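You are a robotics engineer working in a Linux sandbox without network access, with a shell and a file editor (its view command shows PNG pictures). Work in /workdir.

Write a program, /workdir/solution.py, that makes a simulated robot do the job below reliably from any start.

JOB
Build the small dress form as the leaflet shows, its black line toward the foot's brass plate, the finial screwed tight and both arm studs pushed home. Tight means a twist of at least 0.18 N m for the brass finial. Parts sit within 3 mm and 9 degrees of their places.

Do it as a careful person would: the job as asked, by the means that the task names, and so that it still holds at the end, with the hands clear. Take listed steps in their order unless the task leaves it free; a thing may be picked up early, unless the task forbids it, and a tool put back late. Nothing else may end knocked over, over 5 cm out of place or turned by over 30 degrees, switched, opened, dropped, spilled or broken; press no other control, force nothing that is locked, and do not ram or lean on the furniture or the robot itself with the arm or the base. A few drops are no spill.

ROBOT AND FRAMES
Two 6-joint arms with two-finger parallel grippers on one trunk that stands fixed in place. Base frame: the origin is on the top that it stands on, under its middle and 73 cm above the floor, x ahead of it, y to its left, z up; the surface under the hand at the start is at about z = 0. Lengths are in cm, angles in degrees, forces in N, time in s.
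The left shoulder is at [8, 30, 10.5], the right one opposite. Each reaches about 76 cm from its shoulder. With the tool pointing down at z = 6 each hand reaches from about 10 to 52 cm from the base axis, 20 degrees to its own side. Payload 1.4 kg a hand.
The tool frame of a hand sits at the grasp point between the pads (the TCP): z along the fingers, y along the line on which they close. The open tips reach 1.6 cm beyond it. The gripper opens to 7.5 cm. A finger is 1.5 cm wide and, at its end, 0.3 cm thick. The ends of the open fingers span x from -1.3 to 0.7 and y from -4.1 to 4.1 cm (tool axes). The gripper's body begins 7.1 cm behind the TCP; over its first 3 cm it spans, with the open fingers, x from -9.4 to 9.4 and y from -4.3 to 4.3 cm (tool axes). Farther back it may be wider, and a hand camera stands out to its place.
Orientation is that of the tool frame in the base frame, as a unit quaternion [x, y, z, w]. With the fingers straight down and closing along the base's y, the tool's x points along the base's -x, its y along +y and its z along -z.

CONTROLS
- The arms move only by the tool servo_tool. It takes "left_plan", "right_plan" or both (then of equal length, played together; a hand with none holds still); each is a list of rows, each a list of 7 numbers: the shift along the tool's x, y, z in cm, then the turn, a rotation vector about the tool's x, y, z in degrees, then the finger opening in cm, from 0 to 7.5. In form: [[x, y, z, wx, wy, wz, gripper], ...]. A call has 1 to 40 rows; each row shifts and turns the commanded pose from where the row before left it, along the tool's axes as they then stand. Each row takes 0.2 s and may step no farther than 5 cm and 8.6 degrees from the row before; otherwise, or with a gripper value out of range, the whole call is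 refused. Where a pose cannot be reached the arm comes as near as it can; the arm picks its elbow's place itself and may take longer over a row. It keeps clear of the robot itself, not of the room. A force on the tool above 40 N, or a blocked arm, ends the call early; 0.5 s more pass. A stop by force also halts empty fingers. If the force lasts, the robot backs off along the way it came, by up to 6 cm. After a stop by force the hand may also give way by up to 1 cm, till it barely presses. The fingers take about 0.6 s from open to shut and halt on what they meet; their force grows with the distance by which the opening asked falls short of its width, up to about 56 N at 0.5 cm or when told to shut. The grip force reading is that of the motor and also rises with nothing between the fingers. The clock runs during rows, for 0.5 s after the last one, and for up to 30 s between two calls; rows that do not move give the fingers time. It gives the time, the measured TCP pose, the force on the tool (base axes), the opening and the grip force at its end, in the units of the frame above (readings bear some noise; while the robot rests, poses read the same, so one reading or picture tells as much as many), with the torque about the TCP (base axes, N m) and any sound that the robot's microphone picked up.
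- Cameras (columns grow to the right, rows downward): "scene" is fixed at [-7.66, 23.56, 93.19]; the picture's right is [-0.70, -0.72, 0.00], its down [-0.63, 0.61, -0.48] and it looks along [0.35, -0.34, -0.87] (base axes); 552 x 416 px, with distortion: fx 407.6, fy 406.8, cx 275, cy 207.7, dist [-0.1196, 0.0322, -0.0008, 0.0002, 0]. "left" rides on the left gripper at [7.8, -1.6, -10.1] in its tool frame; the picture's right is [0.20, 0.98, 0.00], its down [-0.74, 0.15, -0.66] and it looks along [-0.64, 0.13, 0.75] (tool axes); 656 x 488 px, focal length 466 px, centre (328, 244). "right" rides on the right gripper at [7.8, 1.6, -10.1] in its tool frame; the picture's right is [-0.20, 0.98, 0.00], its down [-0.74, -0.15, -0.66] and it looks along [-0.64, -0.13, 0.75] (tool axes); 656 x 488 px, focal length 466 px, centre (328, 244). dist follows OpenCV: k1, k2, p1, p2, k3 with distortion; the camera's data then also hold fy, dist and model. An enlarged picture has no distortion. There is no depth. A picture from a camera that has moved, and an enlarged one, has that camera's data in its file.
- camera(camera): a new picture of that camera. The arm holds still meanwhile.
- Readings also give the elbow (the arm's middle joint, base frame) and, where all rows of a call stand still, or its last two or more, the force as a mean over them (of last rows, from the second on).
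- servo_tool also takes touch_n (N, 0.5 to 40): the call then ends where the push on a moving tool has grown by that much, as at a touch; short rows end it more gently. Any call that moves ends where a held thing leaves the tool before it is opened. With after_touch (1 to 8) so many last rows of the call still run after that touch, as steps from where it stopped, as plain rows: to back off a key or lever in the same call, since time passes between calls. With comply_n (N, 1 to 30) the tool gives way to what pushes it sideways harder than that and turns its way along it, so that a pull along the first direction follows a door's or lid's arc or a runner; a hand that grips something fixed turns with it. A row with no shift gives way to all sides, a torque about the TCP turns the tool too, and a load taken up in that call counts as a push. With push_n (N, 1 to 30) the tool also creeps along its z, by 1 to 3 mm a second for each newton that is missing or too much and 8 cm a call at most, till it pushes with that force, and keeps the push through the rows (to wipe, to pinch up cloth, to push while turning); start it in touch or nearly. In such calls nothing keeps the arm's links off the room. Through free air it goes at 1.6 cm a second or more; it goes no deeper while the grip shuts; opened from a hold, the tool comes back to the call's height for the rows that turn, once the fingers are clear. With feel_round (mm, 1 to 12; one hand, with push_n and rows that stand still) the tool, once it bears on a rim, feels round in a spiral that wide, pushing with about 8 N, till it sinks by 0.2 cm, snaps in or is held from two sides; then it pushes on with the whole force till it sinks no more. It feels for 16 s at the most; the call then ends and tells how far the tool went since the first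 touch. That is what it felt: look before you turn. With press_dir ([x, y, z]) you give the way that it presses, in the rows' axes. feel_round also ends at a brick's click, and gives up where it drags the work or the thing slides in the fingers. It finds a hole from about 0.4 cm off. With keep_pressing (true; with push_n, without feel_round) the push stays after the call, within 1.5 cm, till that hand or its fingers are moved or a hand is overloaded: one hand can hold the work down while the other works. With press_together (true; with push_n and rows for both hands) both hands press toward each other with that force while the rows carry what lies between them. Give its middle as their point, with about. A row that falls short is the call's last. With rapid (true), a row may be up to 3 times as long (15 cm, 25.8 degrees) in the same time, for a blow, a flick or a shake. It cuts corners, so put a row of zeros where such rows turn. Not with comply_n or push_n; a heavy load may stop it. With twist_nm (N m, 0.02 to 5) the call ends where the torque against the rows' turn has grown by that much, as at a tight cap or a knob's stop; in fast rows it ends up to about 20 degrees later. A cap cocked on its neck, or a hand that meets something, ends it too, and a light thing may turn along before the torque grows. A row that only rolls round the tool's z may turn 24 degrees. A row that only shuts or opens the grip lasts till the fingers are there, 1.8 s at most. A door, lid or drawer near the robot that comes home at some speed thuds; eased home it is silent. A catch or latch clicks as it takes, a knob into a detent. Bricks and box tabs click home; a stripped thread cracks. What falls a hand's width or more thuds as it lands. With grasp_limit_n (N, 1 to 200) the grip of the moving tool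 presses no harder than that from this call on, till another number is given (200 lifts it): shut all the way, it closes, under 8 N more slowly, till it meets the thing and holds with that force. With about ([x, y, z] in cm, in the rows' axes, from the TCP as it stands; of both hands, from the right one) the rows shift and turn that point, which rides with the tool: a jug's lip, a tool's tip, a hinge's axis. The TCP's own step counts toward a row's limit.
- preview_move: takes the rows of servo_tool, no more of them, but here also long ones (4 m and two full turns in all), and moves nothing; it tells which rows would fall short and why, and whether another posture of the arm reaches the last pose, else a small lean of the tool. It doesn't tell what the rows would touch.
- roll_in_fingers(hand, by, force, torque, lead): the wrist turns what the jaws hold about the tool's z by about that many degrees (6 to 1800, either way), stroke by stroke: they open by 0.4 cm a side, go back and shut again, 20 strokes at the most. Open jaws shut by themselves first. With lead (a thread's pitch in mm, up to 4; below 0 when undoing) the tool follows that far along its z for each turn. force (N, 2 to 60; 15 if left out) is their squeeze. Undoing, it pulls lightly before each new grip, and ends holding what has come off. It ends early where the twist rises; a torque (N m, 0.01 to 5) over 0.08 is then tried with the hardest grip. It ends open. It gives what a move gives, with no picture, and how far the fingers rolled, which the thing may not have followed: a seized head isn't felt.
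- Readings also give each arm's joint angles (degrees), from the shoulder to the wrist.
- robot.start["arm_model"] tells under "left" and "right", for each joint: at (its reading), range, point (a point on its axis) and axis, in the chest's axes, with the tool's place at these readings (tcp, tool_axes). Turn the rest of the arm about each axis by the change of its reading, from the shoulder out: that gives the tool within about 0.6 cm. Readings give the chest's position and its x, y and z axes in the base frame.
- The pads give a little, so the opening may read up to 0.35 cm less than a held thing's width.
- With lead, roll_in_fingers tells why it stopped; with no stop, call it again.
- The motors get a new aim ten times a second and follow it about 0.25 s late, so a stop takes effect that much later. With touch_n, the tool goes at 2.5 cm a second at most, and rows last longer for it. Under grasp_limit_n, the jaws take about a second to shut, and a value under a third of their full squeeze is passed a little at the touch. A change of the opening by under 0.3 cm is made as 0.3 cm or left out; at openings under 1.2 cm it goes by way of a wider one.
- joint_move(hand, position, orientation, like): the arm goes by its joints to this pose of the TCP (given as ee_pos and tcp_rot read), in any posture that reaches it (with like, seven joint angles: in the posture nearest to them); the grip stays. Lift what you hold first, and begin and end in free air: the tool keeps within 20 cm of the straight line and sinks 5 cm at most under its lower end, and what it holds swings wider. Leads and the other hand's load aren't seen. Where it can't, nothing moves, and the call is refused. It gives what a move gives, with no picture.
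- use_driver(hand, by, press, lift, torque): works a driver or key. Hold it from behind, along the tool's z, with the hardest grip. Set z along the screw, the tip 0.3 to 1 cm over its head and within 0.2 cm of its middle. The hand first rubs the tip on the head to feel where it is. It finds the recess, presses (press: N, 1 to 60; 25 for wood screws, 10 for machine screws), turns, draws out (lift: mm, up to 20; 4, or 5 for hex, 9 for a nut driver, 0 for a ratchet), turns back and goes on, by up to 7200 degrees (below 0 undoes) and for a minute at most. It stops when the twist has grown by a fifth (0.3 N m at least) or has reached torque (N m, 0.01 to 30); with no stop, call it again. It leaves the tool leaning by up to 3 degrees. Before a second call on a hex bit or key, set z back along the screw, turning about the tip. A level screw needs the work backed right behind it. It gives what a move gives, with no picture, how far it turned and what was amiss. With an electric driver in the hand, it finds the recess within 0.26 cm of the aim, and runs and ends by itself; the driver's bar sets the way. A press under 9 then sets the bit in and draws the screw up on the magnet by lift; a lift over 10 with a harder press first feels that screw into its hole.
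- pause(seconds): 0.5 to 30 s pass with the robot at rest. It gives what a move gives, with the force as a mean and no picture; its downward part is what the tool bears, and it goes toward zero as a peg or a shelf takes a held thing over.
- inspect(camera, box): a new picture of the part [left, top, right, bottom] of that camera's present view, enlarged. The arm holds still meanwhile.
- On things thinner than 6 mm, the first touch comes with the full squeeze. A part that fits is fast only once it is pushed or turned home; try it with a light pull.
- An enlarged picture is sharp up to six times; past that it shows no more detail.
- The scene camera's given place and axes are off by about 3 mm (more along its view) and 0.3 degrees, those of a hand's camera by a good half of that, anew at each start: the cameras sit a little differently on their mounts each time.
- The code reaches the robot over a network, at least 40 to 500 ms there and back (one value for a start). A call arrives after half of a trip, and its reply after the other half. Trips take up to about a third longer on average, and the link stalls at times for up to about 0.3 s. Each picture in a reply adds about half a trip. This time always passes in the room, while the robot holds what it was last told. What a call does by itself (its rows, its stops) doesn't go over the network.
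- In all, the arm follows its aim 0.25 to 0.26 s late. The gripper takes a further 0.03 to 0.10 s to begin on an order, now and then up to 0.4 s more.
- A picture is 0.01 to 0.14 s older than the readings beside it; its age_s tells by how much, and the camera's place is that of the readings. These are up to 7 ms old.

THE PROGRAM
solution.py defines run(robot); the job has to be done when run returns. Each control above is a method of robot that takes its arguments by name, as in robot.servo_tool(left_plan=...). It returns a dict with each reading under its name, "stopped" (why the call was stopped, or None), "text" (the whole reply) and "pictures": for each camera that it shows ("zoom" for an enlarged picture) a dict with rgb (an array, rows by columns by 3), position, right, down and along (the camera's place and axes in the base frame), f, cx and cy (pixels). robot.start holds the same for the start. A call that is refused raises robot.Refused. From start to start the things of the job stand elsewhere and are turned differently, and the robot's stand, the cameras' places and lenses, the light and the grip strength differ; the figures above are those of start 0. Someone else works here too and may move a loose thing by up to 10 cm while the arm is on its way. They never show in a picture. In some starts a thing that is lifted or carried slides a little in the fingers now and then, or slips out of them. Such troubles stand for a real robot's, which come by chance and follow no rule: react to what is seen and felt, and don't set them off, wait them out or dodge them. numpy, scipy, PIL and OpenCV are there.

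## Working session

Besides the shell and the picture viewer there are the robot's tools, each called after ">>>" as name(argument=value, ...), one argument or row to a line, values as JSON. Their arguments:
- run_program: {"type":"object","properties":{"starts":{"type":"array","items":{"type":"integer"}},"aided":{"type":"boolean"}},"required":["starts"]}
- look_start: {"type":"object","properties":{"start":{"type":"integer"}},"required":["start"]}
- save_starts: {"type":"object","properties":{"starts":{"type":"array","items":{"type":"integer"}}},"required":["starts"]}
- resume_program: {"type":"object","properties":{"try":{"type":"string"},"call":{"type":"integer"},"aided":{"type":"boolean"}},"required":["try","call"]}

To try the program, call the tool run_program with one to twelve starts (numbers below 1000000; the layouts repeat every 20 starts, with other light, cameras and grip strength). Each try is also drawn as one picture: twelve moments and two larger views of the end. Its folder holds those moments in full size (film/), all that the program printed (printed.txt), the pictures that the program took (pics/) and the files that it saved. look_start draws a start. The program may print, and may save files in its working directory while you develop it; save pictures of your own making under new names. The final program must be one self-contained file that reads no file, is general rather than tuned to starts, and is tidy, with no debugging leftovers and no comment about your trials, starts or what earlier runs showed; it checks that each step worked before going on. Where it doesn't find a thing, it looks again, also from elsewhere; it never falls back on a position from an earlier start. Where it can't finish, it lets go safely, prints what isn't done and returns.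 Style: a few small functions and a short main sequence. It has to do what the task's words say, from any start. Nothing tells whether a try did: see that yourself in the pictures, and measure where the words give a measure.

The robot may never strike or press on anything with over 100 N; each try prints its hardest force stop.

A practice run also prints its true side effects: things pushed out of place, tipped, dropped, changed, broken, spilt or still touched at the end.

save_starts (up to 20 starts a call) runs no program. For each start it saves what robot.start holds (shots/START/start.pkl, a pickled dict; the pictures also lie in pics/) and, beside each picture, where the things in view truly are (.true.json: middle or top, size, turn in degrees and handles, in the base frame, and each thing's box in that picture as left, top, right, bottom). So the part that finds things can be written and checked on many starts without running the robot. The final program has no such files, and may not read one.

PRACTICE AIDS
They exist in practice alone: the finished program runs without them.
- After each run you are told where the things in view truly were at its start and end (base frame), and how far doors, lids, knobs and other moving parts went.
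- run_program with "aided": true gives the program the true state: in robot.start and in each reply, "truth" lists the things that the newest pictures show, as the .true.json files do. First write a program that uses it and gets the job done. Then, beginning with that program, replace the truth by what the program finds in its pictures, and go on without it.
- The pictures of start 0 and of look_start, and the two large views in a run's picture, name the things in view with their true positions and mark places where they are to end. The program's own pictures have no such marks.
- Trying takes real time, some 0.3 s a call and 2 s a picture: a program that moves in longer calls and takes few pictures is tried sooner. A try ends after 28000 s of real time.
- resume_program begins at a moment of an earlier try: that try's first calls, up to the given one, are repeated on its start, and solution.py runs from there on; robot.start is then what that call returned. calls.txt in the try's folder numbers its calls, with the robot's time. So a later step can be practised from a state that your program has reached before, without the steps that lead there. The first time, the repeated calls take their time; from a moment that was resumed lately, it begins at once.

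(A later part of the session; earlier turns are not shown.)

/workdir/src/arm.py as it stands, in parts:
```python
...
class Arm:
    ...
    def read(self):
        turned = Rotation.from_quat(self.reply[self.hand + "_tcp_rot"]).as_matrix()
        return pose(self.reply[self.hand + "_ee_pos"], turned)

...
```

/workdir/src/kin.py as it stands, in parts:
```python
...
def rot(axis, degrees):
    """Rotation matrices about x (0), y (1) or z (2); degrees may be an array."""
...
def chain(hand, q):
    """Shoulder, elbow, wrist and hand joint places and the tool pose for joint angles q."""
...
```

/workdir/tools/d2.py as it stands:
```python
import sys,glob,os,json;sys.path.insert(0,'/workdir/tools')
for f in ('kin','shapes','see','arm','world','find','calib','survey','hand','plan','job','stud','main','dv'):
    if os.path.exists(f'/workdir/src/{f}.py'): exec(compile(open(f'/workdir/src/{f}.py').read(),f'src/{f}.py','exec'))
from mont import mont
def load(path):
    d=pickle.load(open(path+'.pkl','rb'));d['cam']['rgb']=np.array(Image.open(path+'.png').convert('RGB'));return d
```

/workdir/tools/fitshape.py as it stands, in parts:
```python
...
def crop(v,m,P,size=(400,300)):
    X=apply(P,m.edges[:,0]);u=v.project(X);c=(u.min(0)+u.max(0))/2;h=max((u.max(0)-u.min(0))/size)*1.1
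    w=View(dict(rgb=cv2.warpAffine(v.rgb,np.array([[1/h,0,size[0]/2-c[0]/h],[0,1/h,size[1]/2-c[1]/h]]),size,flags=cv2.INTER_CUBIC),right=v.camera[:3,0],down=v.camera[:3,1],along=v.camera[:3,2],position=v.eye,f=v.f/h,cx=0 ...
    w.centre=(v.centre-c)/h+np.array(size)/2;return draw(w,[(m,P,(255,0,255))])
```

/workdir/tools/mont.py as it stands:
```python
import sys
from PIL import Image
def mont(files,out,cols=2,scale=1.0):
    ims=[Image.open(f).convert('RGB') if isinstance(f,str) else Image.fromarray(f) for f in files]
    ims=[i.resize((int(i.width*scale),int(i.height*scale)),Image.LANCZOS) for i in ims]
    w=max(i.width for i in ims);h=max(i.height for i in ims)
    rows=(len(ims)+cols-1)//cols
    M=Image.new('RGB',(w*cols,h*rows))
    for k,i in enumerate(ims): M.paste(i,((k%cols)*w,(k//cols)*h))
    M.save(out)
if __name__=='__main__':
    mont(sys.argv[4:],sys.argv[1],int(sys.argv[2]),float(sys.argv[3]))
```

View /tmp/m2.png

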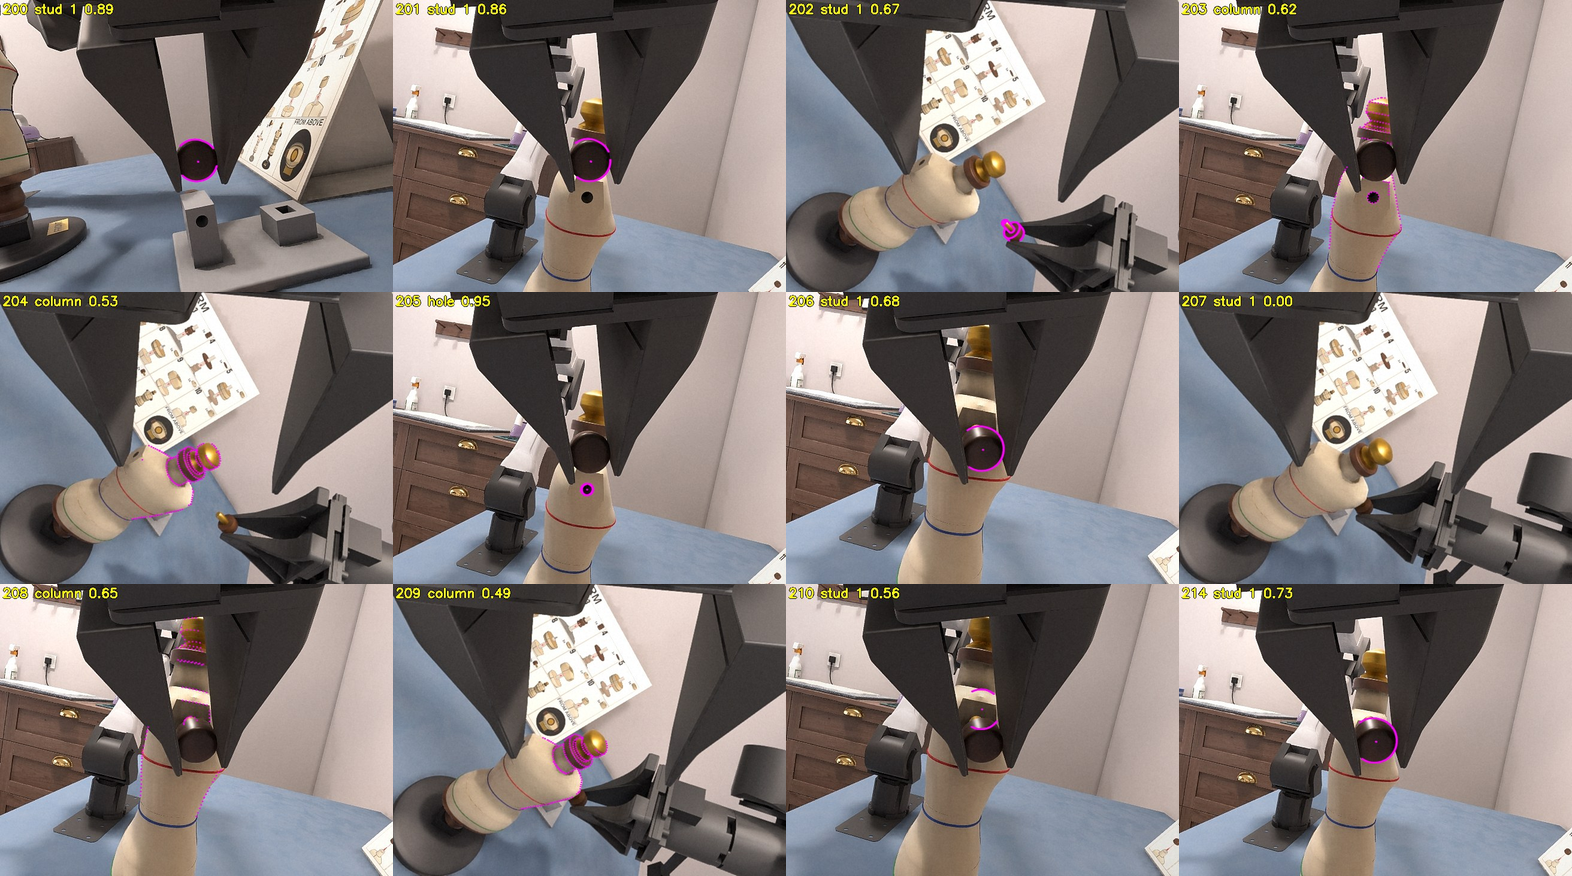

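```bash
cd /workdir; for s in 52 53 54 55 56 57 59 68; do echo == $s; grep -E "^hole|^stud pushed|^caught|^stands out" runs/047_start$s/log.txt | cut -c1-150; done; cd runs/047_start63; python3 - <<'E'
from PIL import Image
ims=[]
for f,(x,y) in (('f201',(328,290)),('f206',(328,250)),('f210',(328,250)),('f214',(328,250)),('f207',(350,320)),('f209',(350,320))):
    ims.append(Image.open(f+'.jpg').crop((x-80,y-80,x+80,y+80)).resize((480,480),Image.BICUBIC))
m=Image.new('RGB',(1440,960))
for i,im in enumerate(ims): m.paste(im,(i%3*480,i//3*480))
m.save('/tmp/m.png')
E
```

```text
== 52
hole [-0.28  0.29 -0.05] ([(-6.07, -0.05, -0.1, 102), (-6.07, -0.05, 0.0, 102)], [20.0, 2.4, 21.4], 0)
stud pushed [ 0.1   0.21 -1.28] ([(-5.08, 0.2, -0.3, 95)], [20.2, 3.1, 21.4], 2)
caught [-0.16 -0.12] [ 0.31  0.05 -1.  ] ([(-5.08, 0.2, -0.3, 95)], [20.2, 3.1, 21.4], 2)
stands out 244 stud 1 0.75 [-0.   0.2  0.3] ([(-4.13, 0.14, -0.4, 93)], [20.1, 2.4, 21.4], 0)
hole [ 0.33 -0.62 -0.39] ([(-4.13, 0.14, -0.4, 93), (5.52, -0.02, -0.2, 103)], [20.1, 2.4, 21.4], 0)
stud pushed [ 0.02 -0.55 -1.28] ([(-4.04, 0.11, -0.5, 95), (4.91, 0.2, -0.3, 94)], [20.5, 1.6, 21.4], 3)
caught [-0.05  0.  ] [ 0.24 -0.08 -0.34] ([(-4.14, 0.1, -0.5, 94), (4.81, 0.19, -0.3, 94)], [20.4, 1.7, 21.4], 2)
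stands out 270 stud 2 0.70 [-0.01 -0.24 -0.22] ([(-3.74, 0.21, -0.4, 90), (3.8, 0.2, -0.4, 90)], [20.7, 2.3, 21.4], 2)
== 53
hole [-0.18  0.13 -0.13] ([(6.05, 0.15, -0.3, 101)], [25.5, 2.3, 21.4], 0)
stud pushed [ 0.23  0.03 -1.28] ([(5.05, 0.09, -0.4, 98)], [25.7, 2.9, 21.4], 2)
caught [-0.27 -0.19] [ 0.23 -0.12 -0.37] ([(4.95, 0.08, -0.4, 98)], [25.7, 2.9, 21.4], 2)
stands out 202 stud 1 0.70 [-0.01 -0.09  0.56] ([(4.44, 0.17, -0.4, 93)], [25.5, 2.3, 21.4], 0)
stands out 210 stud 1 0.88 [ 0.03 -0.03 -0.02] ([(3.83, 0.17, -0.4, 90)], [25.5, 2.3, 21.4], 0)
hole [ 0.03 -0.26  0.28] ([(-5.97, -0.14, -0.3, 103), (3.83, 0.17, -0.4, 90)], [25.5, 2.3, 21.4], 0)
stud pushed [-0.1  -0.2  -1.02] ([(-4.88, 0.05, -0.2, 88), (3.83, 0.17, -0.5, 92)], [25.6, 1.6, 21.4], 2)
caught [0.06 0.15] [ 0.11 -0.   -0.41] ([(-5.0, 0.13, -0.2, 88), (3.71, 0.25, -0.5, 92)], [25.3, 1.6, 21.4], 2)
stands out 236 stud 2 0.88 [ 0.06 -0.06 -0.04] ([(-3.76, 0.18, -0.4, 90), (3.82, 0.13, -0.4, 90)], [25.5, 2.3, 21.4], 0)
== 54
hole [ 0.16  0.11 -0.04] ([(5.81, 0.42, -0.1, 104)], [29.8, 1.6, 21.4], 0)
stud pushed [-0.04  0.19 -1.19] ([(5.02, 0.12, -0.3, 93)], [30.1, 2.3, 21.4], 2)
caught [-0.02  0.05] [ 0.15  0.04 -0.29] ([(4.9, 0.19, -0.3, 94)], [29.9, 2.3, 21.4], 2)
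stands out 197 stud 1 0.79 [ 0.01  0.17 -0.01] ([(3.86, 0.17, -0.4, 90)], [29.8, 1.7, 21.4], 0)
== 55
== 56
hole [ 0.26  0.29 -0.11] ([(-5.6, 0.09, -0.1, 102)], [19.8, -2.5, 21.4], 0)
stud pushed [-0.13  0.42 -1.33] ([(-4.7, 0.13, -0.2, 87)], [20.1, -1.7, 21.4], 2)
caught [0.13 0.17] [-0.04 -0.1  -0.73] ([(-4.6, 0.12, -0.2, 88)], [20.1, -1.7, 21.4], 2)
stands out 221 stud 1 0.88 [ 0.11 -0.   -0.2 ] ([(-3.8, 0.1, -0.4, 90)], [20.4, -2.4, 21.4], 2)
== 57
hole [-0.33 -0.09 -0.36] ([(6.0, 0.27, -0.2, 102)], [28.6, -1.4, 21.4], 0)
stud pushed [-0.02  0.07 -1.46] ([(5.05, 0.23, -0.2, 90)], [29.0, -0.8, 21.4], 2)
caught [-0.01  0.08] [ 0.02  0.03 -0.3 ] ([(5.05, 0.23, -0.2, 90)], [28.7, -0.7, 21.4], 2)
stands out 200 stud 1 0.85 [ 0.01 -0.01  0.03] ([(3.76, 0.2, -0.4, 90)], [28.6, -1.5, 21.4], 0)
== 59
hole [0.1  0.02 0.59] ([(-6.57, 0.4, -0.1, 102)], [28.3, 6.4, 21.4], 0)
stud pushed [-0.3   0.54 -0.79] ([(-5.44, 0.24, 0.1, 87)], [28.4, 7.2, 21.4], 2)
caught [0.25 0.59] [-0.38 -0.16  0.14] ([(-5.36, 0.43, 0.3, 87)], [28.4, 7.2, 21.4], 2)
caught [0.35 0.88] [-0.94 -0.69 -0.01] ([(-5.33, 0.74, 0.8, 88)], [28.5, 7.2, 21.4], 3)
hole [ 0.06  0.89 -0.61] ([(-6.09, -0.02, 0.0, 102)], [28.5, 7.2, 21.4], 3)
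stud pushed [-0.65  0.82 -0.93] ([(-5.45, -0.33, 0.5, 88)], [28.7, 7.4, 21.4], 3)
caught [0.58 0.78] [-0.77  0.34  0.02] ([(-5.36, -0.15, 0.6, 88)], [28.8, 7.3, 21.4], 3)
caught [0.54 0.75] [-0.65  0.39  0.05] ([(-5.46, -0.1, 0.5, 88)], [28.8, 7.4, 21.4], 3)
hole [ 0.07  1.43 -0.51] ([(-5.99, -0.07, 0.0, 103)], [28.8, 7.3, 21.4], 3)
stud pushed [-0.64  0.92 -0.82] ([(-5.38, -0.54, 0.4, 88)], [28.9, 7.4, 21.4], 3)
caught [0.52 0.81] [-0.79  0.76  0.01] ([(-5.38, -0.31, 0.6, 88)], [28.9, 7.4, 21.4], 3)
caught [0.59 0.85] [-0.78  0.76  0.02] ([(-5.38, -0.31, 0.6, 88)], [29.0, 7.4, 21.4], 3)
hole [ 0.14  1.62 -1.06] ([(-5.85, 0.5, -0.1, 103)], [29.0, 7.4, 21.4], 3)
stud pushed [ 0.02  0.31 -1.55] ([(-4.87, 0.3, -0.2, 88)], [29.1, 7.4, 21.4], 3)
caught [-0.06  0.01] [ 0.11  0.44 -0.39] ([(-4.91, 0.21, -0.2, 89)], [28.9, 7.3, 21.4], 2)
stands out 248 stud 1 0.86 [ 0.09  0.3  -0.17] ([(-3.84, 0.23, -0.4, 90)], [29.4, 6.9, 21.4], 2)
hole [ 0.42 -1.53 -0.27] ([(-3.84, 0.23, -0.4, 90), (5.64, -0.05, -0.2, 107)], [29.4, 6.9, 21.4], 2)
stud pushed [ 0.12  0.06 -1.22] ([(-3.84, 0.23, -0.5, 92), (4.92, 0.1, -0.4, 99)], [29.8, 6.3, 21.4], 3)
caught [-0.1  -0.07] [ 0.04  0.18 -1.02] ([(-3.84, 0.23, -0.5, 92), (4.92, 0.1, -0.4, 97)], [29.8, 6.3, 21.4], 3)
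stands out 277 stud 2 0.47 [ 0.02 -1.49  0.65] ([(-3.83, 0.1, -0.4, 90), (4.57, 0.09, -0.4, 92)], [28.3, 4.6, 21.4], 2)
stands out 287 stud 2 0.81 [ 0.11 -1.09 -0.12] ([(-3.84, 0.2, -0.4, 91), (3.81, 0.11, -0.4, 89)], [28.5, 4.7, 21.4], 2)
== 68
hole [0.42 0.34 0.  ] ([(-5.87, 0.12, -0.3, 102)], [28.9, -1.2, 21.4], 0)
stud pushed [-0.03  0.23 -1.05] ([(-5.05, 0.18, -0.3, 92)], [28.9, -0.5, 21.5], 2)
caught [0.01 0.05] [ 0.16  0.09 -0.25] ([(-4.96, 0.06, -0.3, 93)], [28.7, -0.6, 21.5], 2)
stands out 191 stud 1 0.89 [ 0.07  0.14 -0.07] ([(-3.84, 0.14, -0.4, 90)], [28.8, -1.2, 21.4], 0)
hole [0. 0. 0.] ([(-3.84, 0.14, -0.4, 90), (6.49, 0.37, 0.0, 102), (6.51, 0.47, 0.0, 102)], [28.8, -1.2, 21.4], 0)
stud pushed [ 0.06  0.11 -1.24] ([(-3.75, 0.12, -0.6, 92), (5.49, 0.46, -0.3, 86)], [28.8, -2.0, 21.5], 2)
caught [-0.17  0.66] [-0.51  0.36 -0.05] ([(-3.75, 0.12, -0.6, 92), (5.39, 0.48, 0.2, 87)], [28.9, -1.9, 21.5], 2)
caught [-0.5   0.62] [-0.52  0.33 -0.03] ([(-3.75, 0.12, -0.6, 92), (5.39, 0.48, 0.2, 88)], [28.9, -1.9, 21.5], 2)
hole [0. 0. 0.] ([(-3.75, 0.12, -0.6, 92), (7.12, 0.45, -0.1, 103)], [28.9, -1.9, 21.5], 2)
stud pushed [ 0.02  0.08 -1.54] ([(-3.84, 0.2, -0.6, 92), (5.04, 0.16, -0.2, 87)], [28.5, -2.0, 21.5], 2)
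caught [-0.08  0.02] [-0.09  0.22 -0.42] ([(-3.74, 0.18, -0.6, 92), (5.04, 0.16, -0.3, 89)], [28.5, -2.0, 21.5], 2)
stands out 228 stud 2 0.88 [ 0.   -0.04 -0.1 ] ([(-3.73, 0.15, -0.4, 90), (3.9, 0.23, -0.3, 90)], [28.8, -1.3, 21.4], 0)
```

View /tmp/m.png

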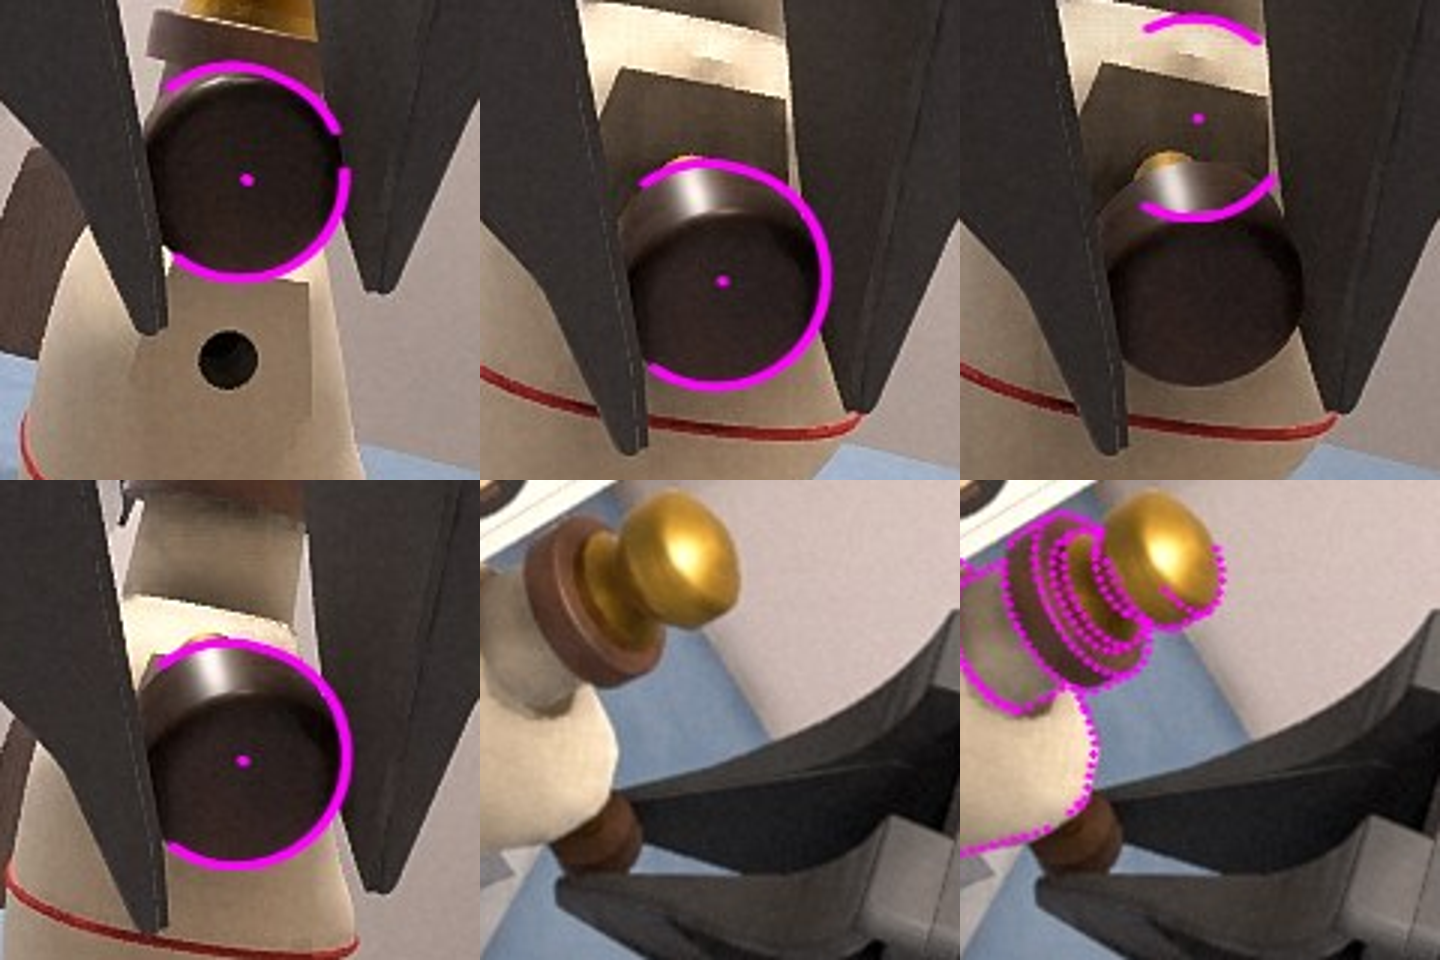

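```bash
cd /workdir; grep -h -o -E "TROUBLE [0-9]+ [0-9]+ [0-9.]+ .*(left the tool|not where it was).*" runs/04[357]_start*/log.txt | sed -E 's/TROUBLE [0-9]+ [0-9]+ [0-9.]+ //' | sed -E 's/stopped in row [0-9]+//' | cut -c1-170| sort | uniq -c | sort -rn | head -30; grep -c "move stud" runs/047*/log.txt | tr '\n' ' '; cat > /tmp/t4.py <<'E'
import glob,re,numpy as np
np.set_printoptions(precision=2,suppress=True,linewidth=200)
R=[]
for f in glob.glob('/workdir/runs/047*/log.txt'):
    L=open(f).read().split('\n')
    for i,l in enumerate(L):
        m=re.match(r'vantage (\w+) foot [\d.]+ \[(.*)\]',l)
        if m and all(x.startswith('  tri') for x in L[i+1:i+5]):
            T=[re.match(r'  tri \d+ (.*) (\d\.\d+) (\d\.\d+) \[(.*)\]',x) for x in L[i+1:i+5]]
            q=np.array(m[2].split(),float);st=[np.array(t[4].split(),float) for t in T]
            R.append((q[1],f[-10:-8],m[1][0],T[0][1],q,[float(t[2]) for t in T],np.linalg.norm(st[1][:3]),st[1][2]))
R.sort(key=lambda r:r[0])
for lo in range(-90,60,10):
    r=[x for x in R if lo<=x[0]<lo+10]
    if r: print(lo,len(r),'shift med %.2f max %.2f z mean %.2f'%(np.median([x[6] for x in r]),max(x[6] for x in r),np.mean([x[7] for x in r])))
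for r in R:
    if r[6]>1.2 or r[3]=='column' or r[5][1]<.45: print(*r[1:6],'%.2f %.2f'%r[6:])
E
python3 /tmp/t4.py; cat src/see.py
```

```text
      6 the column is not where it was < thread join line_up triangulate
      4 the stud 1 is not where it was < fit_stud start_stud fetch take close_on locate
      3 the stud 1 is not where it was < fit_stud start_stud caught line_up both_views triangulate
      3 the neck plate is not where it was < thread join line_up both_views triangulate
      2 the stud 2 is not where it was < stand_up look_over
      2 the stud 2 is not where it was < fit_stud start_stud fetch bring set_down locate
      2 the stud 1 is not where it was < fit_stud press_studs face_hole sight_stud
      2 left arm:  (left hand): the held thing left the tool; the commanded pose is now the measured one < recover put_aside set_down go play
      1 the stud 2 is not where it was < fit_stud start_stud sight_hole both_views triangulate
      1 the stud 2 is not where it was < fit_stud start_stud fetch take close_on locate
      1 the stud 1 is not where it was < fit_stud press_studs face_hole triangulate
      1 the stem is not where it was < thread fetch take close_on locate
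      1 the neck plate is not where it was < place_foot bring take close_on locate
      1 the neck plate is not where it was < place_foot bring take check_hold
      1 the holder is not where it was < set_column fetch take draw_out locate
      1 the holder is not where it was < fit_stud start_stud fetch take draw_out locate
      1 the hem plate is not where it was < thread fetch bring take check_hold
      1 the foot is not where it was < set_column join line_up triangulate
      1 the foot is not where it was < place_foot bring take check_hold
      1 the bust is not where it was < thread fetch find_line locate
      1 the bust is not where it was < thread fetch bring take check_hold
      1 right arm:  (right hand): the held thing left the tool; the commanded pose is now the measured one < thread join travel play
      1 right arm:  (right hand): the held thing left the tool; the commanded pose is now the measured one < stand_up bring take go play
      1 left arm:  (left hand): the held thing left the tool; the commanded pose is now the measured one < place_foot bring take go play
runs/047_start52/log.txt:0 runs/047_start53/log.txt:1 runs/047_start54/log.txt:1 runs/047_start55/log.txt:1 runs/047_start56/log.txt:2 runs/047_start57/log.txt:1 runs/047_start58/log.txt:0 runs/047_start59/log.txt:1 runs/047_start63/log.txt:0 runs/047_start68/log.txt:1 runs/047_start71/log.txt:0 -80 1 shift med 1.00 max 1.00 z mean -0.91
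-70 12 shift med 0.87 max 1.77 z mean -0.58
-60 28 shift med 0.85 max 2.45 z mean -0.73
-50 44 shift med 0.77 max 1.48 z mean -0.49
-40 20 shift med 0.70 max 1.79 z mean -0.34
-30 10 shift med 0.52 max 0.89 z mean 0.04
-20 6 shift med 0.53 max 1.41 z mean 0.14
-10 2 shift med 0.46 max 0.51 z mean 0.14
0 2 shift med 0.59 max 0.91 z mean 0.05
63 r column [ 80.44 -67.86 154.63  36.91  13.78  90.74] [0.55, 0.58, 0.0, 0.69] 1.09 -0.72
54 r column [ 49.68 -66.74 160.83  20.91  -7.67  89.08] [0.66, 0.53, 0.0, 0.66] 0.85 -0.23
52 l shoulder [-69.33 -65.7  121.25  58.51  -9.28 104.75] [0.8, 0.46, 0.7, 0.51] 1.61 -1.35
52 l bust [-100.25  -65.69  125.83   56.79  -39.37   71.  ] [0.81, 0.54, 0.65, 0.39] 1.43 1.31
58 r column [ 52.51 -64.61 126.86  79.25 -15.91  34.75] [0.66, 0.42, 0.0, 0.72] 1.77 -1.52
56 l column [-72.38 -62.35 144.14  43.03   0.03 -82.78] [0.73, 0.49, 0.0, 0.7] 0.73 -0.66
55 r column [ 44.59 -57.91 136.25  63.24 -26.28  45.3 ] [0.64, 0.5, 0.0, 0.71] 0.84 -0.43
53 r column [ 72.46 -57.32 143.8   41.29   9.71  84.22] [0.56, 0.53, 0.0, 0.7] 0.64 -0.30
55 l waist [-11.9  -56.95 119.28  66.57  60.15 -33.03] [0.73, 0.58, 0.59, 0.5] 1.42 -0.21
55 r shoulder [ 78.92 -54.5  101.63  70.61   6.   103.56] [0.72, 0.57, 0.47, 0.64] 1.83 -1.31
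57 l column [-26.21 -53.79 150.51  35.76  32.14 -63.76] [0.6, 0.61, 0.0, 0.7] 0.94 -0.60
52 l rib [-81.97 -52.03 107.19  69.47 -19.91  48.09] [0.82, 0.62, 0.62, 0.57] 1.51 -1.44
55 r bust [ 65.03 -50.64  97.21  73.97  -7.3   89.18] [0.76, 0.57, 0.57, 0.41] 1.49 -1.35
52 l waist [-108.45  -50.42  103.29   78.11  -42.01  -71.61] [0.71, 0.27, 0.63, 0.34] 2.45 -2.45
55 r stem [110.48 -47.59 100.03  77.13  36.79  91.12] [0.64, 0.5, 0.55, 0.41] 1.43 -1.30
56 r bust [ 64.93 -46.16  93.    79.82   3.63 -98.44] [0.8, 0.69, 0.48, 0.51] 1.25 -1.14
52 l bust [-65.26 -46.04  95.25  78.88  -5.71  82.32] [0.71, 0.69, 0.64, 0.41] 1.48 -1.47
52 l column [-116.32  -42.15  126.84   77.1   -39.06 -103.73] [0.64, 0.56, 0.0, 0.64] 0.86 -0.46
59 r column [ 28.46 -41.55 156.18  13.25 -39.84  80.32] [0.61, 0.58, 0.0, 0.7] 1.11 -0.11
63 l stud 1 [-63.64 -32.61  94.89  69.75  -1.3  -77.89] [0.62, 0.28, 0.51, 0.57] 1.79 0.35
63 l stud 1 [ -58.52  -31.2    91.62   71.69    3.51 -109.95] [0.63, 0.32, 0.47, 0.59] 1.38 0.23
63 l stud 1 [-91.94 -30.43  89.98  78.19 -28.29 -95.69] [0.61, 0.29, 0.56, 0.51] 1.53 0.36
63 l stud 1 [ -60.21  -27.59   84.51   77.18    2.7  -104.73] [0.58, 0.3, 0.57, 0.57] 0.89 0.24
63 l stud 1 [  -9.91  -12.97  108.49   77.62   66.67 -106.71] [0.61, 0.27, 0.52, 0.58] 1.41 0.87
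68 l column [ -1.84   6.9  130.08  48.69  70.76 -81.58] [0.72, 0.63, 0.0, 0.67] 0.91 -0.13


# ---------------------------------------------------------------- seeing

FAINT = 0.015
Fit = namedtuple("Fit", "pose score seen")


class View:
    """A picture, its camera's pose and what stands in its way."""

    def __init__(self, picture, blocked=None):
        axes = Rotation.from_matrix(np.c_[picture["right"], picture["down"], picture["along"]]).as_matrix()
        self.camera = pose(picture["position"], axes)
        self.rgb, self.blocked = picture["rgb"], blocked
        self.f, self.centre = picture["f"], np.array([picture["cx"], picture["cy"]]) - 0.5
        self.bend = picture.get("dist", (0, 0))

    @property
    def eye(self):
        return self.camera[:3, 3]

    def project(self, points):
        local = (points - self.eye) @ self.camera[:3, :3]
        flat = local[..., :2] / np.maximum(local[..., 2:], 0.1)
        square = np.minimum((flat**2).sum(-1, keepdims=True), 1.5)
        return self.centre + self.f * flat * (1 + self.bend[0] * square + self.bend[1] * square**2)

    def on_level(self, pixels, z):
        rays = np.c_[(pixels - self.centre) / self.f, np.ones(len(pixels))] @ self.camera[:3, :3].T
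        return self.eye + rays * (z - self.eye[2]) / np.minimum(rays[:, 2:], -1e-3)

    def scale(self, point):
        """Pixels per cm at a point."""
        return self.f / max((point - self.eye) @ self.camera[:3, 2], 1)

    def frames(self, points, margin=3):
        pixels = self.project(points)
        return ((pixels > margin) & (pixels < np.array(self.rgb.shape[1::-1]) - 1 - margin)).all(-1)

    def shows(self, points, skip=()):
        seen = self.frames(points)
        if seen.any():
            seen[seen] = sample(self.rgb, self.project(points[seen])).any(1)
        if self.blocked and seen.any():
            seen[seen] = ~self.blocked(self.eye, points[seen], skip)
        return seen


def sample(image, pixels):
    pixels = np.asarray(pixels, "f4")
    found = cv2.remap(image, pixels.reshape(len(pixels), -1, 2), None, cv2.INTER_LINEAR, borderMode=cv2.BORDER_CONSTANT)
    return found.reshape(pixels.shape[:-1] + image.shape[2:])


class Edges:
    """Colour gradients of a view round some points, at about a given number of pixels per cm."""

    def __init__(self, view, points, reach, detail):
        native = view.scale(points.mean(0))
        pixels, size = view.project(points), np.array(view.rgb.shape[1::-1])
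        self.corner = np.clip(pixels.min(0) - reach * native, 0, size - 40).astype(int)
        far = np.clip(pixels.max(0) + reach * native, self.corner + 40, size).astype(int)
        self.view, self.zoom, self.scale = view, min(detail / native, 1.0), min(detail, native)
        patch = view.rgb[self.corner[1]:far[1], self.corner[0]:far[0]].astype("f4")
        patch = cv2.GaussianBlur(cv2.resize(patch, None, fx=self.zoom, fy=self.zoom, interpolation=cv2.INTER_AREA), (0, 0), 1)
        level = cv2.GaussianBlur(patch.mean(2), (0, 0), 4)[..., None] + 30
        patch = patch @ np.array([[0.33, 1, -0.7], [0.33, 0, 1.4], [0.33, -1, -0.7]], "f4")
        self.dx, self.dy = (cv2.Sobel(patch, -1, k, 1 - k) / 8 / level for k in (1, 0))

    def project(self, points):
        return (self.view.project(points) - self.corner + 0.5) * self.zoom - 0.5

    def normals(self, points, along):
        step = self.project(points + 0.01 * along) - self.project(points)
        return step[:, ::-1] * [1, -1] / (np.linalg.norm(step, axis=1, keepdims=True) + 1e-12)

    @staticmethod
    def across(dx, dy, nx, ny):
        """The part of the gradient that runs clearly along a normal."""
        return np.maximum(np.linalg.norm(dx * nx + dy * ny, axis=-1) - np.linalg.norm(dx * ny - dy * nx, axis=-1), 0)

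    @cached_property
    def by_direction(self):
        maps = [self.across(self.dx, self.dy, np.cos(a), np.sin(a)).astype("f4") for a in np.arange(12) * np.pi / 12]
        maps = [m / (m + FAINT) for m in maps]
        return np.array([m - 0.7 * cv2.blur(m, (11, 11)) for m in maps])

    def slide(self, points, along, reach):
        """The shift in the picture that lays an outline best on the edges, with its score."""
        r = int(reach * self.scale) + 1
        maps = np.pad(self.by_direction, ((0, 0), (r, r), (r, r)))
        normals = self.normals(points, along)
        directions = np.round(np.arctan2(normals[:, 1], normals[:, 0]) * 12 / np.pi).astype(int) % 12
        pixels = np.clip(self.project(points).round(), 0, np.array(self.dx.shape[1::-1]) - 1).astype(int)
        score = sum(maps[k, y:y + 2 * r + 1, x:x + 2 * r + 1] for k, (x, y) in zip(directions, pixels)) / len(points)
        shifts = np.mgrid[-r:r + 1, -r:r + 1][::-1].reshape(2, -1).T
        score = score.ravel() * (1 - 0.1 * (shifts**2).sum(1) / r**2)
        return score.max(), shifts[score.argmax()]

    def nearest(self, pixels, normals, width):
        """For each outline point, how far along its normal the likeliest edge lies (cm) and how clear that is."""
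        steps = np.arange(-int(4 * width * self.scale) - 4, int(4 * width * self.scale) + 5) / 2
        at = pixels[:, None] + steps[:, None] * normals[:, None]
        slope = self.across(sample(self.dx, at), sample(self.dy, at), *normals.T[..., None, None])
        before, here, after = slope[:, :-2], slope[:, 1:-1], slope[:, 2:]
        offset = (steps[1:-1] + 0.25 * (after - before) / np.maximum(2 * here - before - after, 1e-9)) / self.scale
        clear = here / (here + FAINT) * (here > np.maximum(before, after)) * np.exp(-0.5 * (offset / width)**2)
        best = np.arange(len(pixels)), clear.argmax(1)
        return offset[best].clip(-1, 1), clear[best]


def nudge(place, pivot, step):
    """A pose shifted by step[:3] and turned by step[3:] about a point."""
    return pose(pivot + step[:3], turn(step[3:])) @ pose(-pivot) @ place


def visible_outline(view, mesh, place, skip, density=1.0):
    points, along = mesh.outline(apply(inv(place), view.eye)[0], int(density * mesh.count))
    points, along = apply(place, points), along @ place[:3, :3].T
    seen = view.shows(points, skip)
    return points[seen], along[seen], seen.sum() / max(len(seen), 1)


def search(view, mesh, guesses, reach, spread, skip=(), pivot=None, detail=12):
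    """Slide each guessed pose over the picture; returns (score, pose) for each, best first."""
    outlines = [(guess, *visible_outline(view, mesh, guess, skip, 0.6)[:2]) for guess in guesses]
    outlines = [outline for outline in outlines if len(outline[1]) >= 15]
    if not outlines:
        return []
    edges, found = Edges(view, np.vstack([outline[1] for outline in outlines]), reach + 0.5, detail), []
    for guess, points, along in outlines:
        score, shift = edges.slide(points, along, reach)
        middle = points.mean(0)
        about = middle if pivot is None else pivot
        moved = [apply(nudge(np.eye(4), about, step), middle)[0] for step in 0.01 * np.diag(spread)]
        moves = (edges.project(np.array(moved)) - edges.project(middle)).T / 0.01
        found.append((score, nudge(guess, about, np.linalg.pinv(moves) @ shift * spread)))
    return sorted(found, key=lambda item: -item[0])


def refine(views, mesh, guess, spread, skip=()):
    """Pull a pose onto the pictures' edges; spread is how far off it may be (cm and degrees, base axes)."""
    spread, state, pivot, place = np.array(spread, float), np.zeros(6), None, guess
    for detail, widths in ((12, (0.25, 0.2, 0.15, 0.1)), (30, (0.1, 0.07, 0.05)), (45, (0.04, 0.04, 0.04))):
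        sights = []
        for view in views:
            points, along, seen = visible_outline(view, mesh, place, skip)
            if len(points) >= 15:
                edges = Edges(view, points, 1, detail)
                sights.append((edges, apply(inv(place), points), edges.normals(points, along), seen))
                pivot = points.mean(0) if pivot is None else pivot
        if not sights:
            return Fit(guess, 0.0, 0.0)
        for width in widths:
            places = np.array([nudge(guess, pivot, s * spread) for s in state + 0.01 * np.eye(7, 6, -1)])
            stiffness, pull, scores = np.eye(6), -state, []
            for edges, local, normals, _ in sights:
                pixels = edges.project(apply(places, local))
                moves = ((pixels[1:] - pixels[0]) * normals).sum(-1).T / 0.01 / edges.scale
                offset, clear = edges.nearest(pixels[0], normals, max(width, 0.7 / edges.scale))
                weighed = moves.T * clear**2 * 60 / len(clear) / width**2
                stiffness, pull = stiffness + weighed @ moves, pull + weighed @ offset
                scores.append(clear)
            state = state + np.linalg.solve(stiffness, pull)
        place = nudge(guess, pivot, state * spread)
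    return Fit(place, np.concatenate(scores).mean(), max(sight[3] for sight in sights))


def fit(views, mesh, guesses, reach, spread, skip=(), **how):
    starts = search(views[0], mesh, guesses, reach, spread, skip, **how)
    fits = [refine(views, mesh, start, spread, skip) for score, start in starts[:3] if score > 0.75 * starts[0][0]]
    return max(fits, key=lambda found: found.score, default=Fit(guesses[0], 0.0, 0.0))
```

```bash
cd /workdir; cat > /tmp/t5.py <<'E'
exec(open('/workdir/tools/d2.py').read())
R=[]
for f in glob.glob('/workdir/runs/04[57]*/log.txt'):
    L=open(f).read().split('\n')
    try: foot=pickle.load(open(f[:-7]+'ck_02.pkl','rb'))['cell']['places']['foot']
    except: continue
    for i,l in enumerate(L):
        m=re.match(r'vantage (\w+) foot [\d.]+ \[(.*)\]',l)
        if m and all(x.startswith('  tri') for x in L[i+1:i+5]):
            T=[re.match(r'  tri \d+ (.*) (\d\.\d+) (\d\.\d+) \[(.*)\]',x) for x in L[i+1:i+5]]
            q=np.array(m[2].split(),float);st=[np.array(t[4].split(),float) for t in T]
            if float(T[1][2])<.42: continue
            sh,el,wr,ro,to=chain(m[1],q);out=rot(2,q[0])[:,0];ax=rot(2,q[0])[:,1]
            p=foot[:3,3]+[0,0,5 if T[0][1]=='column' else 27]
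            lever=np.cross(ax,p-sh)
            R.append([(x-sh)@out for x in (el,wr,ro,to[:3,3])]+[np.degrees(st[1][:3]@lever/(lever@lever)),*st[1][:3],*lever])
R=np.array(R);print(len(R))
def model(p): 
    r=R[:,:4]@np.r_[p[3:6],1-p[3:6].sum()];return r,p[0]*(1-np.tanh((r-p[1])/p[2]))+p[6]
s=least_squares(lambda p:np.r_[model(p)[1]-R[:,4],(p[3:6]-[.4,.3,.2])*1],[.8,0,3,.4,.3,.2,0],loss='soft_l1',f_scale=.4);print(s.x)
r,m=model(s.x);o=r.argsort()
for k in np.array_split(o,16): print('%.1f  mean %.2f sd %.2f model %.2f'%(r[k].mean(),R[k,4].mean(),R[k,4].std(),m[k].mean()))
res=R[:,5:8]-np.radians(m-s.x[6])[:,None]*R[:,8:]
print(np.percentile(np.linalg.norm(R[:,5:8],axis=1),[50,90,98,100]),np.percentile(np.linalg.norm(res,axis=1),[50,90,98,100]))
E
timeout 200 python3 -u /tmp/t5.py
```

```text
249
[ 0.47 -0.3   1.73  0.26  0.34  0.54  0.  ]
-10.7  mean 0.97 sd 0.39 model 0.95
-9.4  mean 0.83 sd 1.22 model 0.95
-8.5  mean 1.14 sd 0.50 model 0.95
-7.4  mean 1.18 sd 0.70 model 0.95
-6.8  mean 0.70 sd 0.46 model 0.95
-6.1  mean 0.81 sd 0.83 model 0.95
-5.4  mean 0.71 sd 0.61 model 0.95
-4.4  mean 0.87 sd 0.52 model 0.94
-3.1  mean 0.71 sd 0.67 model 0.91
-1.5  mean 0.74 sd 0.33 model 0.75
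0.0  mean 0.39 sd 0.51 model 0.40
2.1  mean 0.14 sd 0.48 model 0.07
4.4  mean -0.08 sd 0.67 model 0.01
6.3  mean 0.07 sd 0.71 model 0.00
10.8  mean 0.27 sd 0.81 model 0.00
18.8  mean 0.12 sd 0.89 model 0.00
[0.67 1.   1.48 1.83] [0.54 0.91 1.36 1.89]
```

```bash
cd /workdir; for s in 047_start52 047_start56 045_start50; do grep -B12 "TROUBLE.*neck plate is not where it was < thread join" runs/$s/log.txt | grep -v settle| cut -c1-130; echo; done; grep -A14 "TROUBLE 1" runs/047_start56/log.txt | cut -c1-150
```

```text
vantage right foot 3.43 [ 59.7  -40.56  88.72  74.88 -11.84  87.59]
  tri 132 neck plate 0.82 0.89 [ 0.08  0.04  0.06  0.19  0.26 -0.  ]
  tri 133 neck plate 0.65 0.54 [-0.21  0.34 -0.45 -0.95  1.16 -0.03]
  tri 134 column 0.47 0.35 [ 0.32  0.05 -0.03 -1.31 -0.38  0.33]
  tri 135 column 0.58 0.54 [ 0.26  0.01  0.01 -0.68 -0.17  1.19]
  mate [ 0.42  0.31 -0.17] [-9.16  6.61  0.13]
  mate [-1.01 -0.99 -0.29] [-8.43  6.88  0.4 ]
  mate [-1.08 -0.89 -0.49] [-7.71  6.67 -0.46]
  mate [-0.47 -0.5  -0.51] [-1.51  1.79 -0.26]
  tri 136 neck plate 0.35 0.87 [-0.47  0.48  0.24  0.35  0.01  0.01]
TROUBLE 3 1300 1780.90 the neck plate is not where it was < thread join line_up both_views triangulate

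  mate [-0.42  0.43 -0.16] [-9.17 -6.87 -0.07]
  mate [ 0.95 -1.02 -0.45] [-9.11 -6.61 -0.68]
  mate [ 0.94 -1.04 -0.5 ] [-8.82 -6.63 -0.74]
  mate [ 0.53 -0.49 -0.53] [-1.97 -2.18 -0.62]
  tri 103 neck plate 0.41 0.88 [-0.31 -0.3   0.21  0.74  0.93  0.05]
  tri 104 neck plate 0.30 0.73 [ 0.04  0.57 -0.66  0.19 -0.21 -0.07]
  tri 105 column 0.61 0.34 [ 0.62  0.3  -0.21 -0.83  2.05  0.52]
  tri 106 column 0.50 0.34 [ 0.51  0.51 -0.58  0.27  0.62  0.02]
plate depth 0.04
  tri 107 neck plate 0.35 0.92 [ 0.13  0.6   0.03 -1.09 -0.15  0.01]
TROUBLE 1 1105 1541.90 the neck plate is not where it was < thread join line_up both_views triangulate

  mate [-0.41 -0.79  1.9 ] [ 6.6  10.7  -0.45]
  mate [-1.24  0.57  0.45] [6.67 7.21 1.09]
  mate [-1.99  0.65  0.75] [ 6.68  9.1  -0.27]
  mate [-1.23 -0.47  0.57] [-2.44  4.15 -0.87]
  tri 121 neck plate 0.49 0.83 [-0.81  0.37 -0.62 -0.55 -0.52 -0.03]
  tri 122 neck plate 0.50 0.48 [ 0.23  0.24 -0.21  1.29  2.09 -0.04]
  tri 123 column 0.61 0.42 [ 0.59  0.15 -0.2   0.72  1.34  0.15]
  tri 124 column 0.43 0.33 [ 0.25 -0.08  0.42 -0.61  0.62  1.58]
plate depth -0.21
  tri 125 neck plate 0.33 0.87 [-0.2   0.08 -0.02  1.22  0.72 -0.03]
TROUBLE 3 1324 1856.40 the neck plate is not where it was < thread join line_up both_views triangulate

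TROUBLE 1 1105 1541.90 the neck plate is not where it was < thread join line_up both_views triangulate
hold 108 neck plate 0.35 0.92 3.16 [0.1  0.45 0.07] [-1.05 -0.24  0.01]
locate 109 neck plate 0.84 1.00 [0.17 0.26 0.05] [0.15 0.31 0.01]
locate 110 neck plate 0.83 1.00 [-0.04  0.03 -0.03] [0.31 0.22 0.39]
   settle 0.56 0.82
   settle 0.11 0.18
   settle 0.14 0.15
at [-0.08  0.04 -0.11] [ 0.14 -0.02 -0.04] [ 0.27  0.45  0.47 -0.41  0.43  0.41]
shut neck plate 3.20
hold 111 neck plate 0.88 0.88 3.20 [ 0.06 -0.04  0.09] [-0.15  0.28 -0.01]
CK took neck plate 1153 1586.10
   ! right 1592.60 ['heard: thud', 'stopped in row 27 (right hand): the held thing left the tool; the commanded pose is now the measured one']
TROUBLE 2 1156 1592.60 right arm: stopped in row 27 (right hand): the held thing left the tool; the commanded pose is now the measured one < thread jo
  blob [16.4 14. ] 1.53 [('neck plate', 0, 0.79), ('stem', 0, 0.45), ('hem plate', 0, 0.0)]
  blob [16. 14.] 1.24 [('neck plate', 0, 0.79), ('stem', 0, 0.45), ('hem plate', 0, 0.0)]
```

```bash
cd /workdir/runs; python3 - <<'E'
from PIL import Image
ims=[]
for f in ('047_start52/f132','047_start52/f136','047_start56/f103','047_start56/f107','045_start50/f121','045_start50/f125'):
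    ims.append(Image.open(f+'.jpg').crop((328-110,290-110,328+110,290+110)).resize((440,440),Image.BICUBIC))
m=Image.new('RGB',(1320,880))
for i,im in enumerate(ims): m.paste(im,(i%3*440,i//3*440))
m.save('/tmp/m.png')
E
grep -h -E "plate depth|joined" 047*/log.txt | awk '{print $1,$2,$3,$4}' | sort | uniq -c | sort -k2 | tr '\n' ';' | tr -s ' '
```

```text
 7 joined bust 0 ; 2 joined bust 1 ; 1 joined bust 5 ; 9 joined column 0 ; 1 joined column 3 ; 9 joined hem plate 0; 9 joined hip 0 ; 9 joined neck 0 ; 9 joined neck plate 0; 6 joined rib 0 ; 2 joined rib 1 ; 1 joined rib 2 ; 9 joined shoulder 0 ; 9 joined stem 0 ; 8 joined waist 0 ; 1 joined waist 1 ; 1 plate depth 0.04 ; 1 plate depth 0.36 ; 1 plate depth 0.42 ; 1 plate depth 0.44 ; 2 plate depth 0.46 ; 1 plate depth 0.48 ; 1 plate depth 0.50 ; 1 plate depth 0.51 ; 1 plate depth 0.54 ;
```

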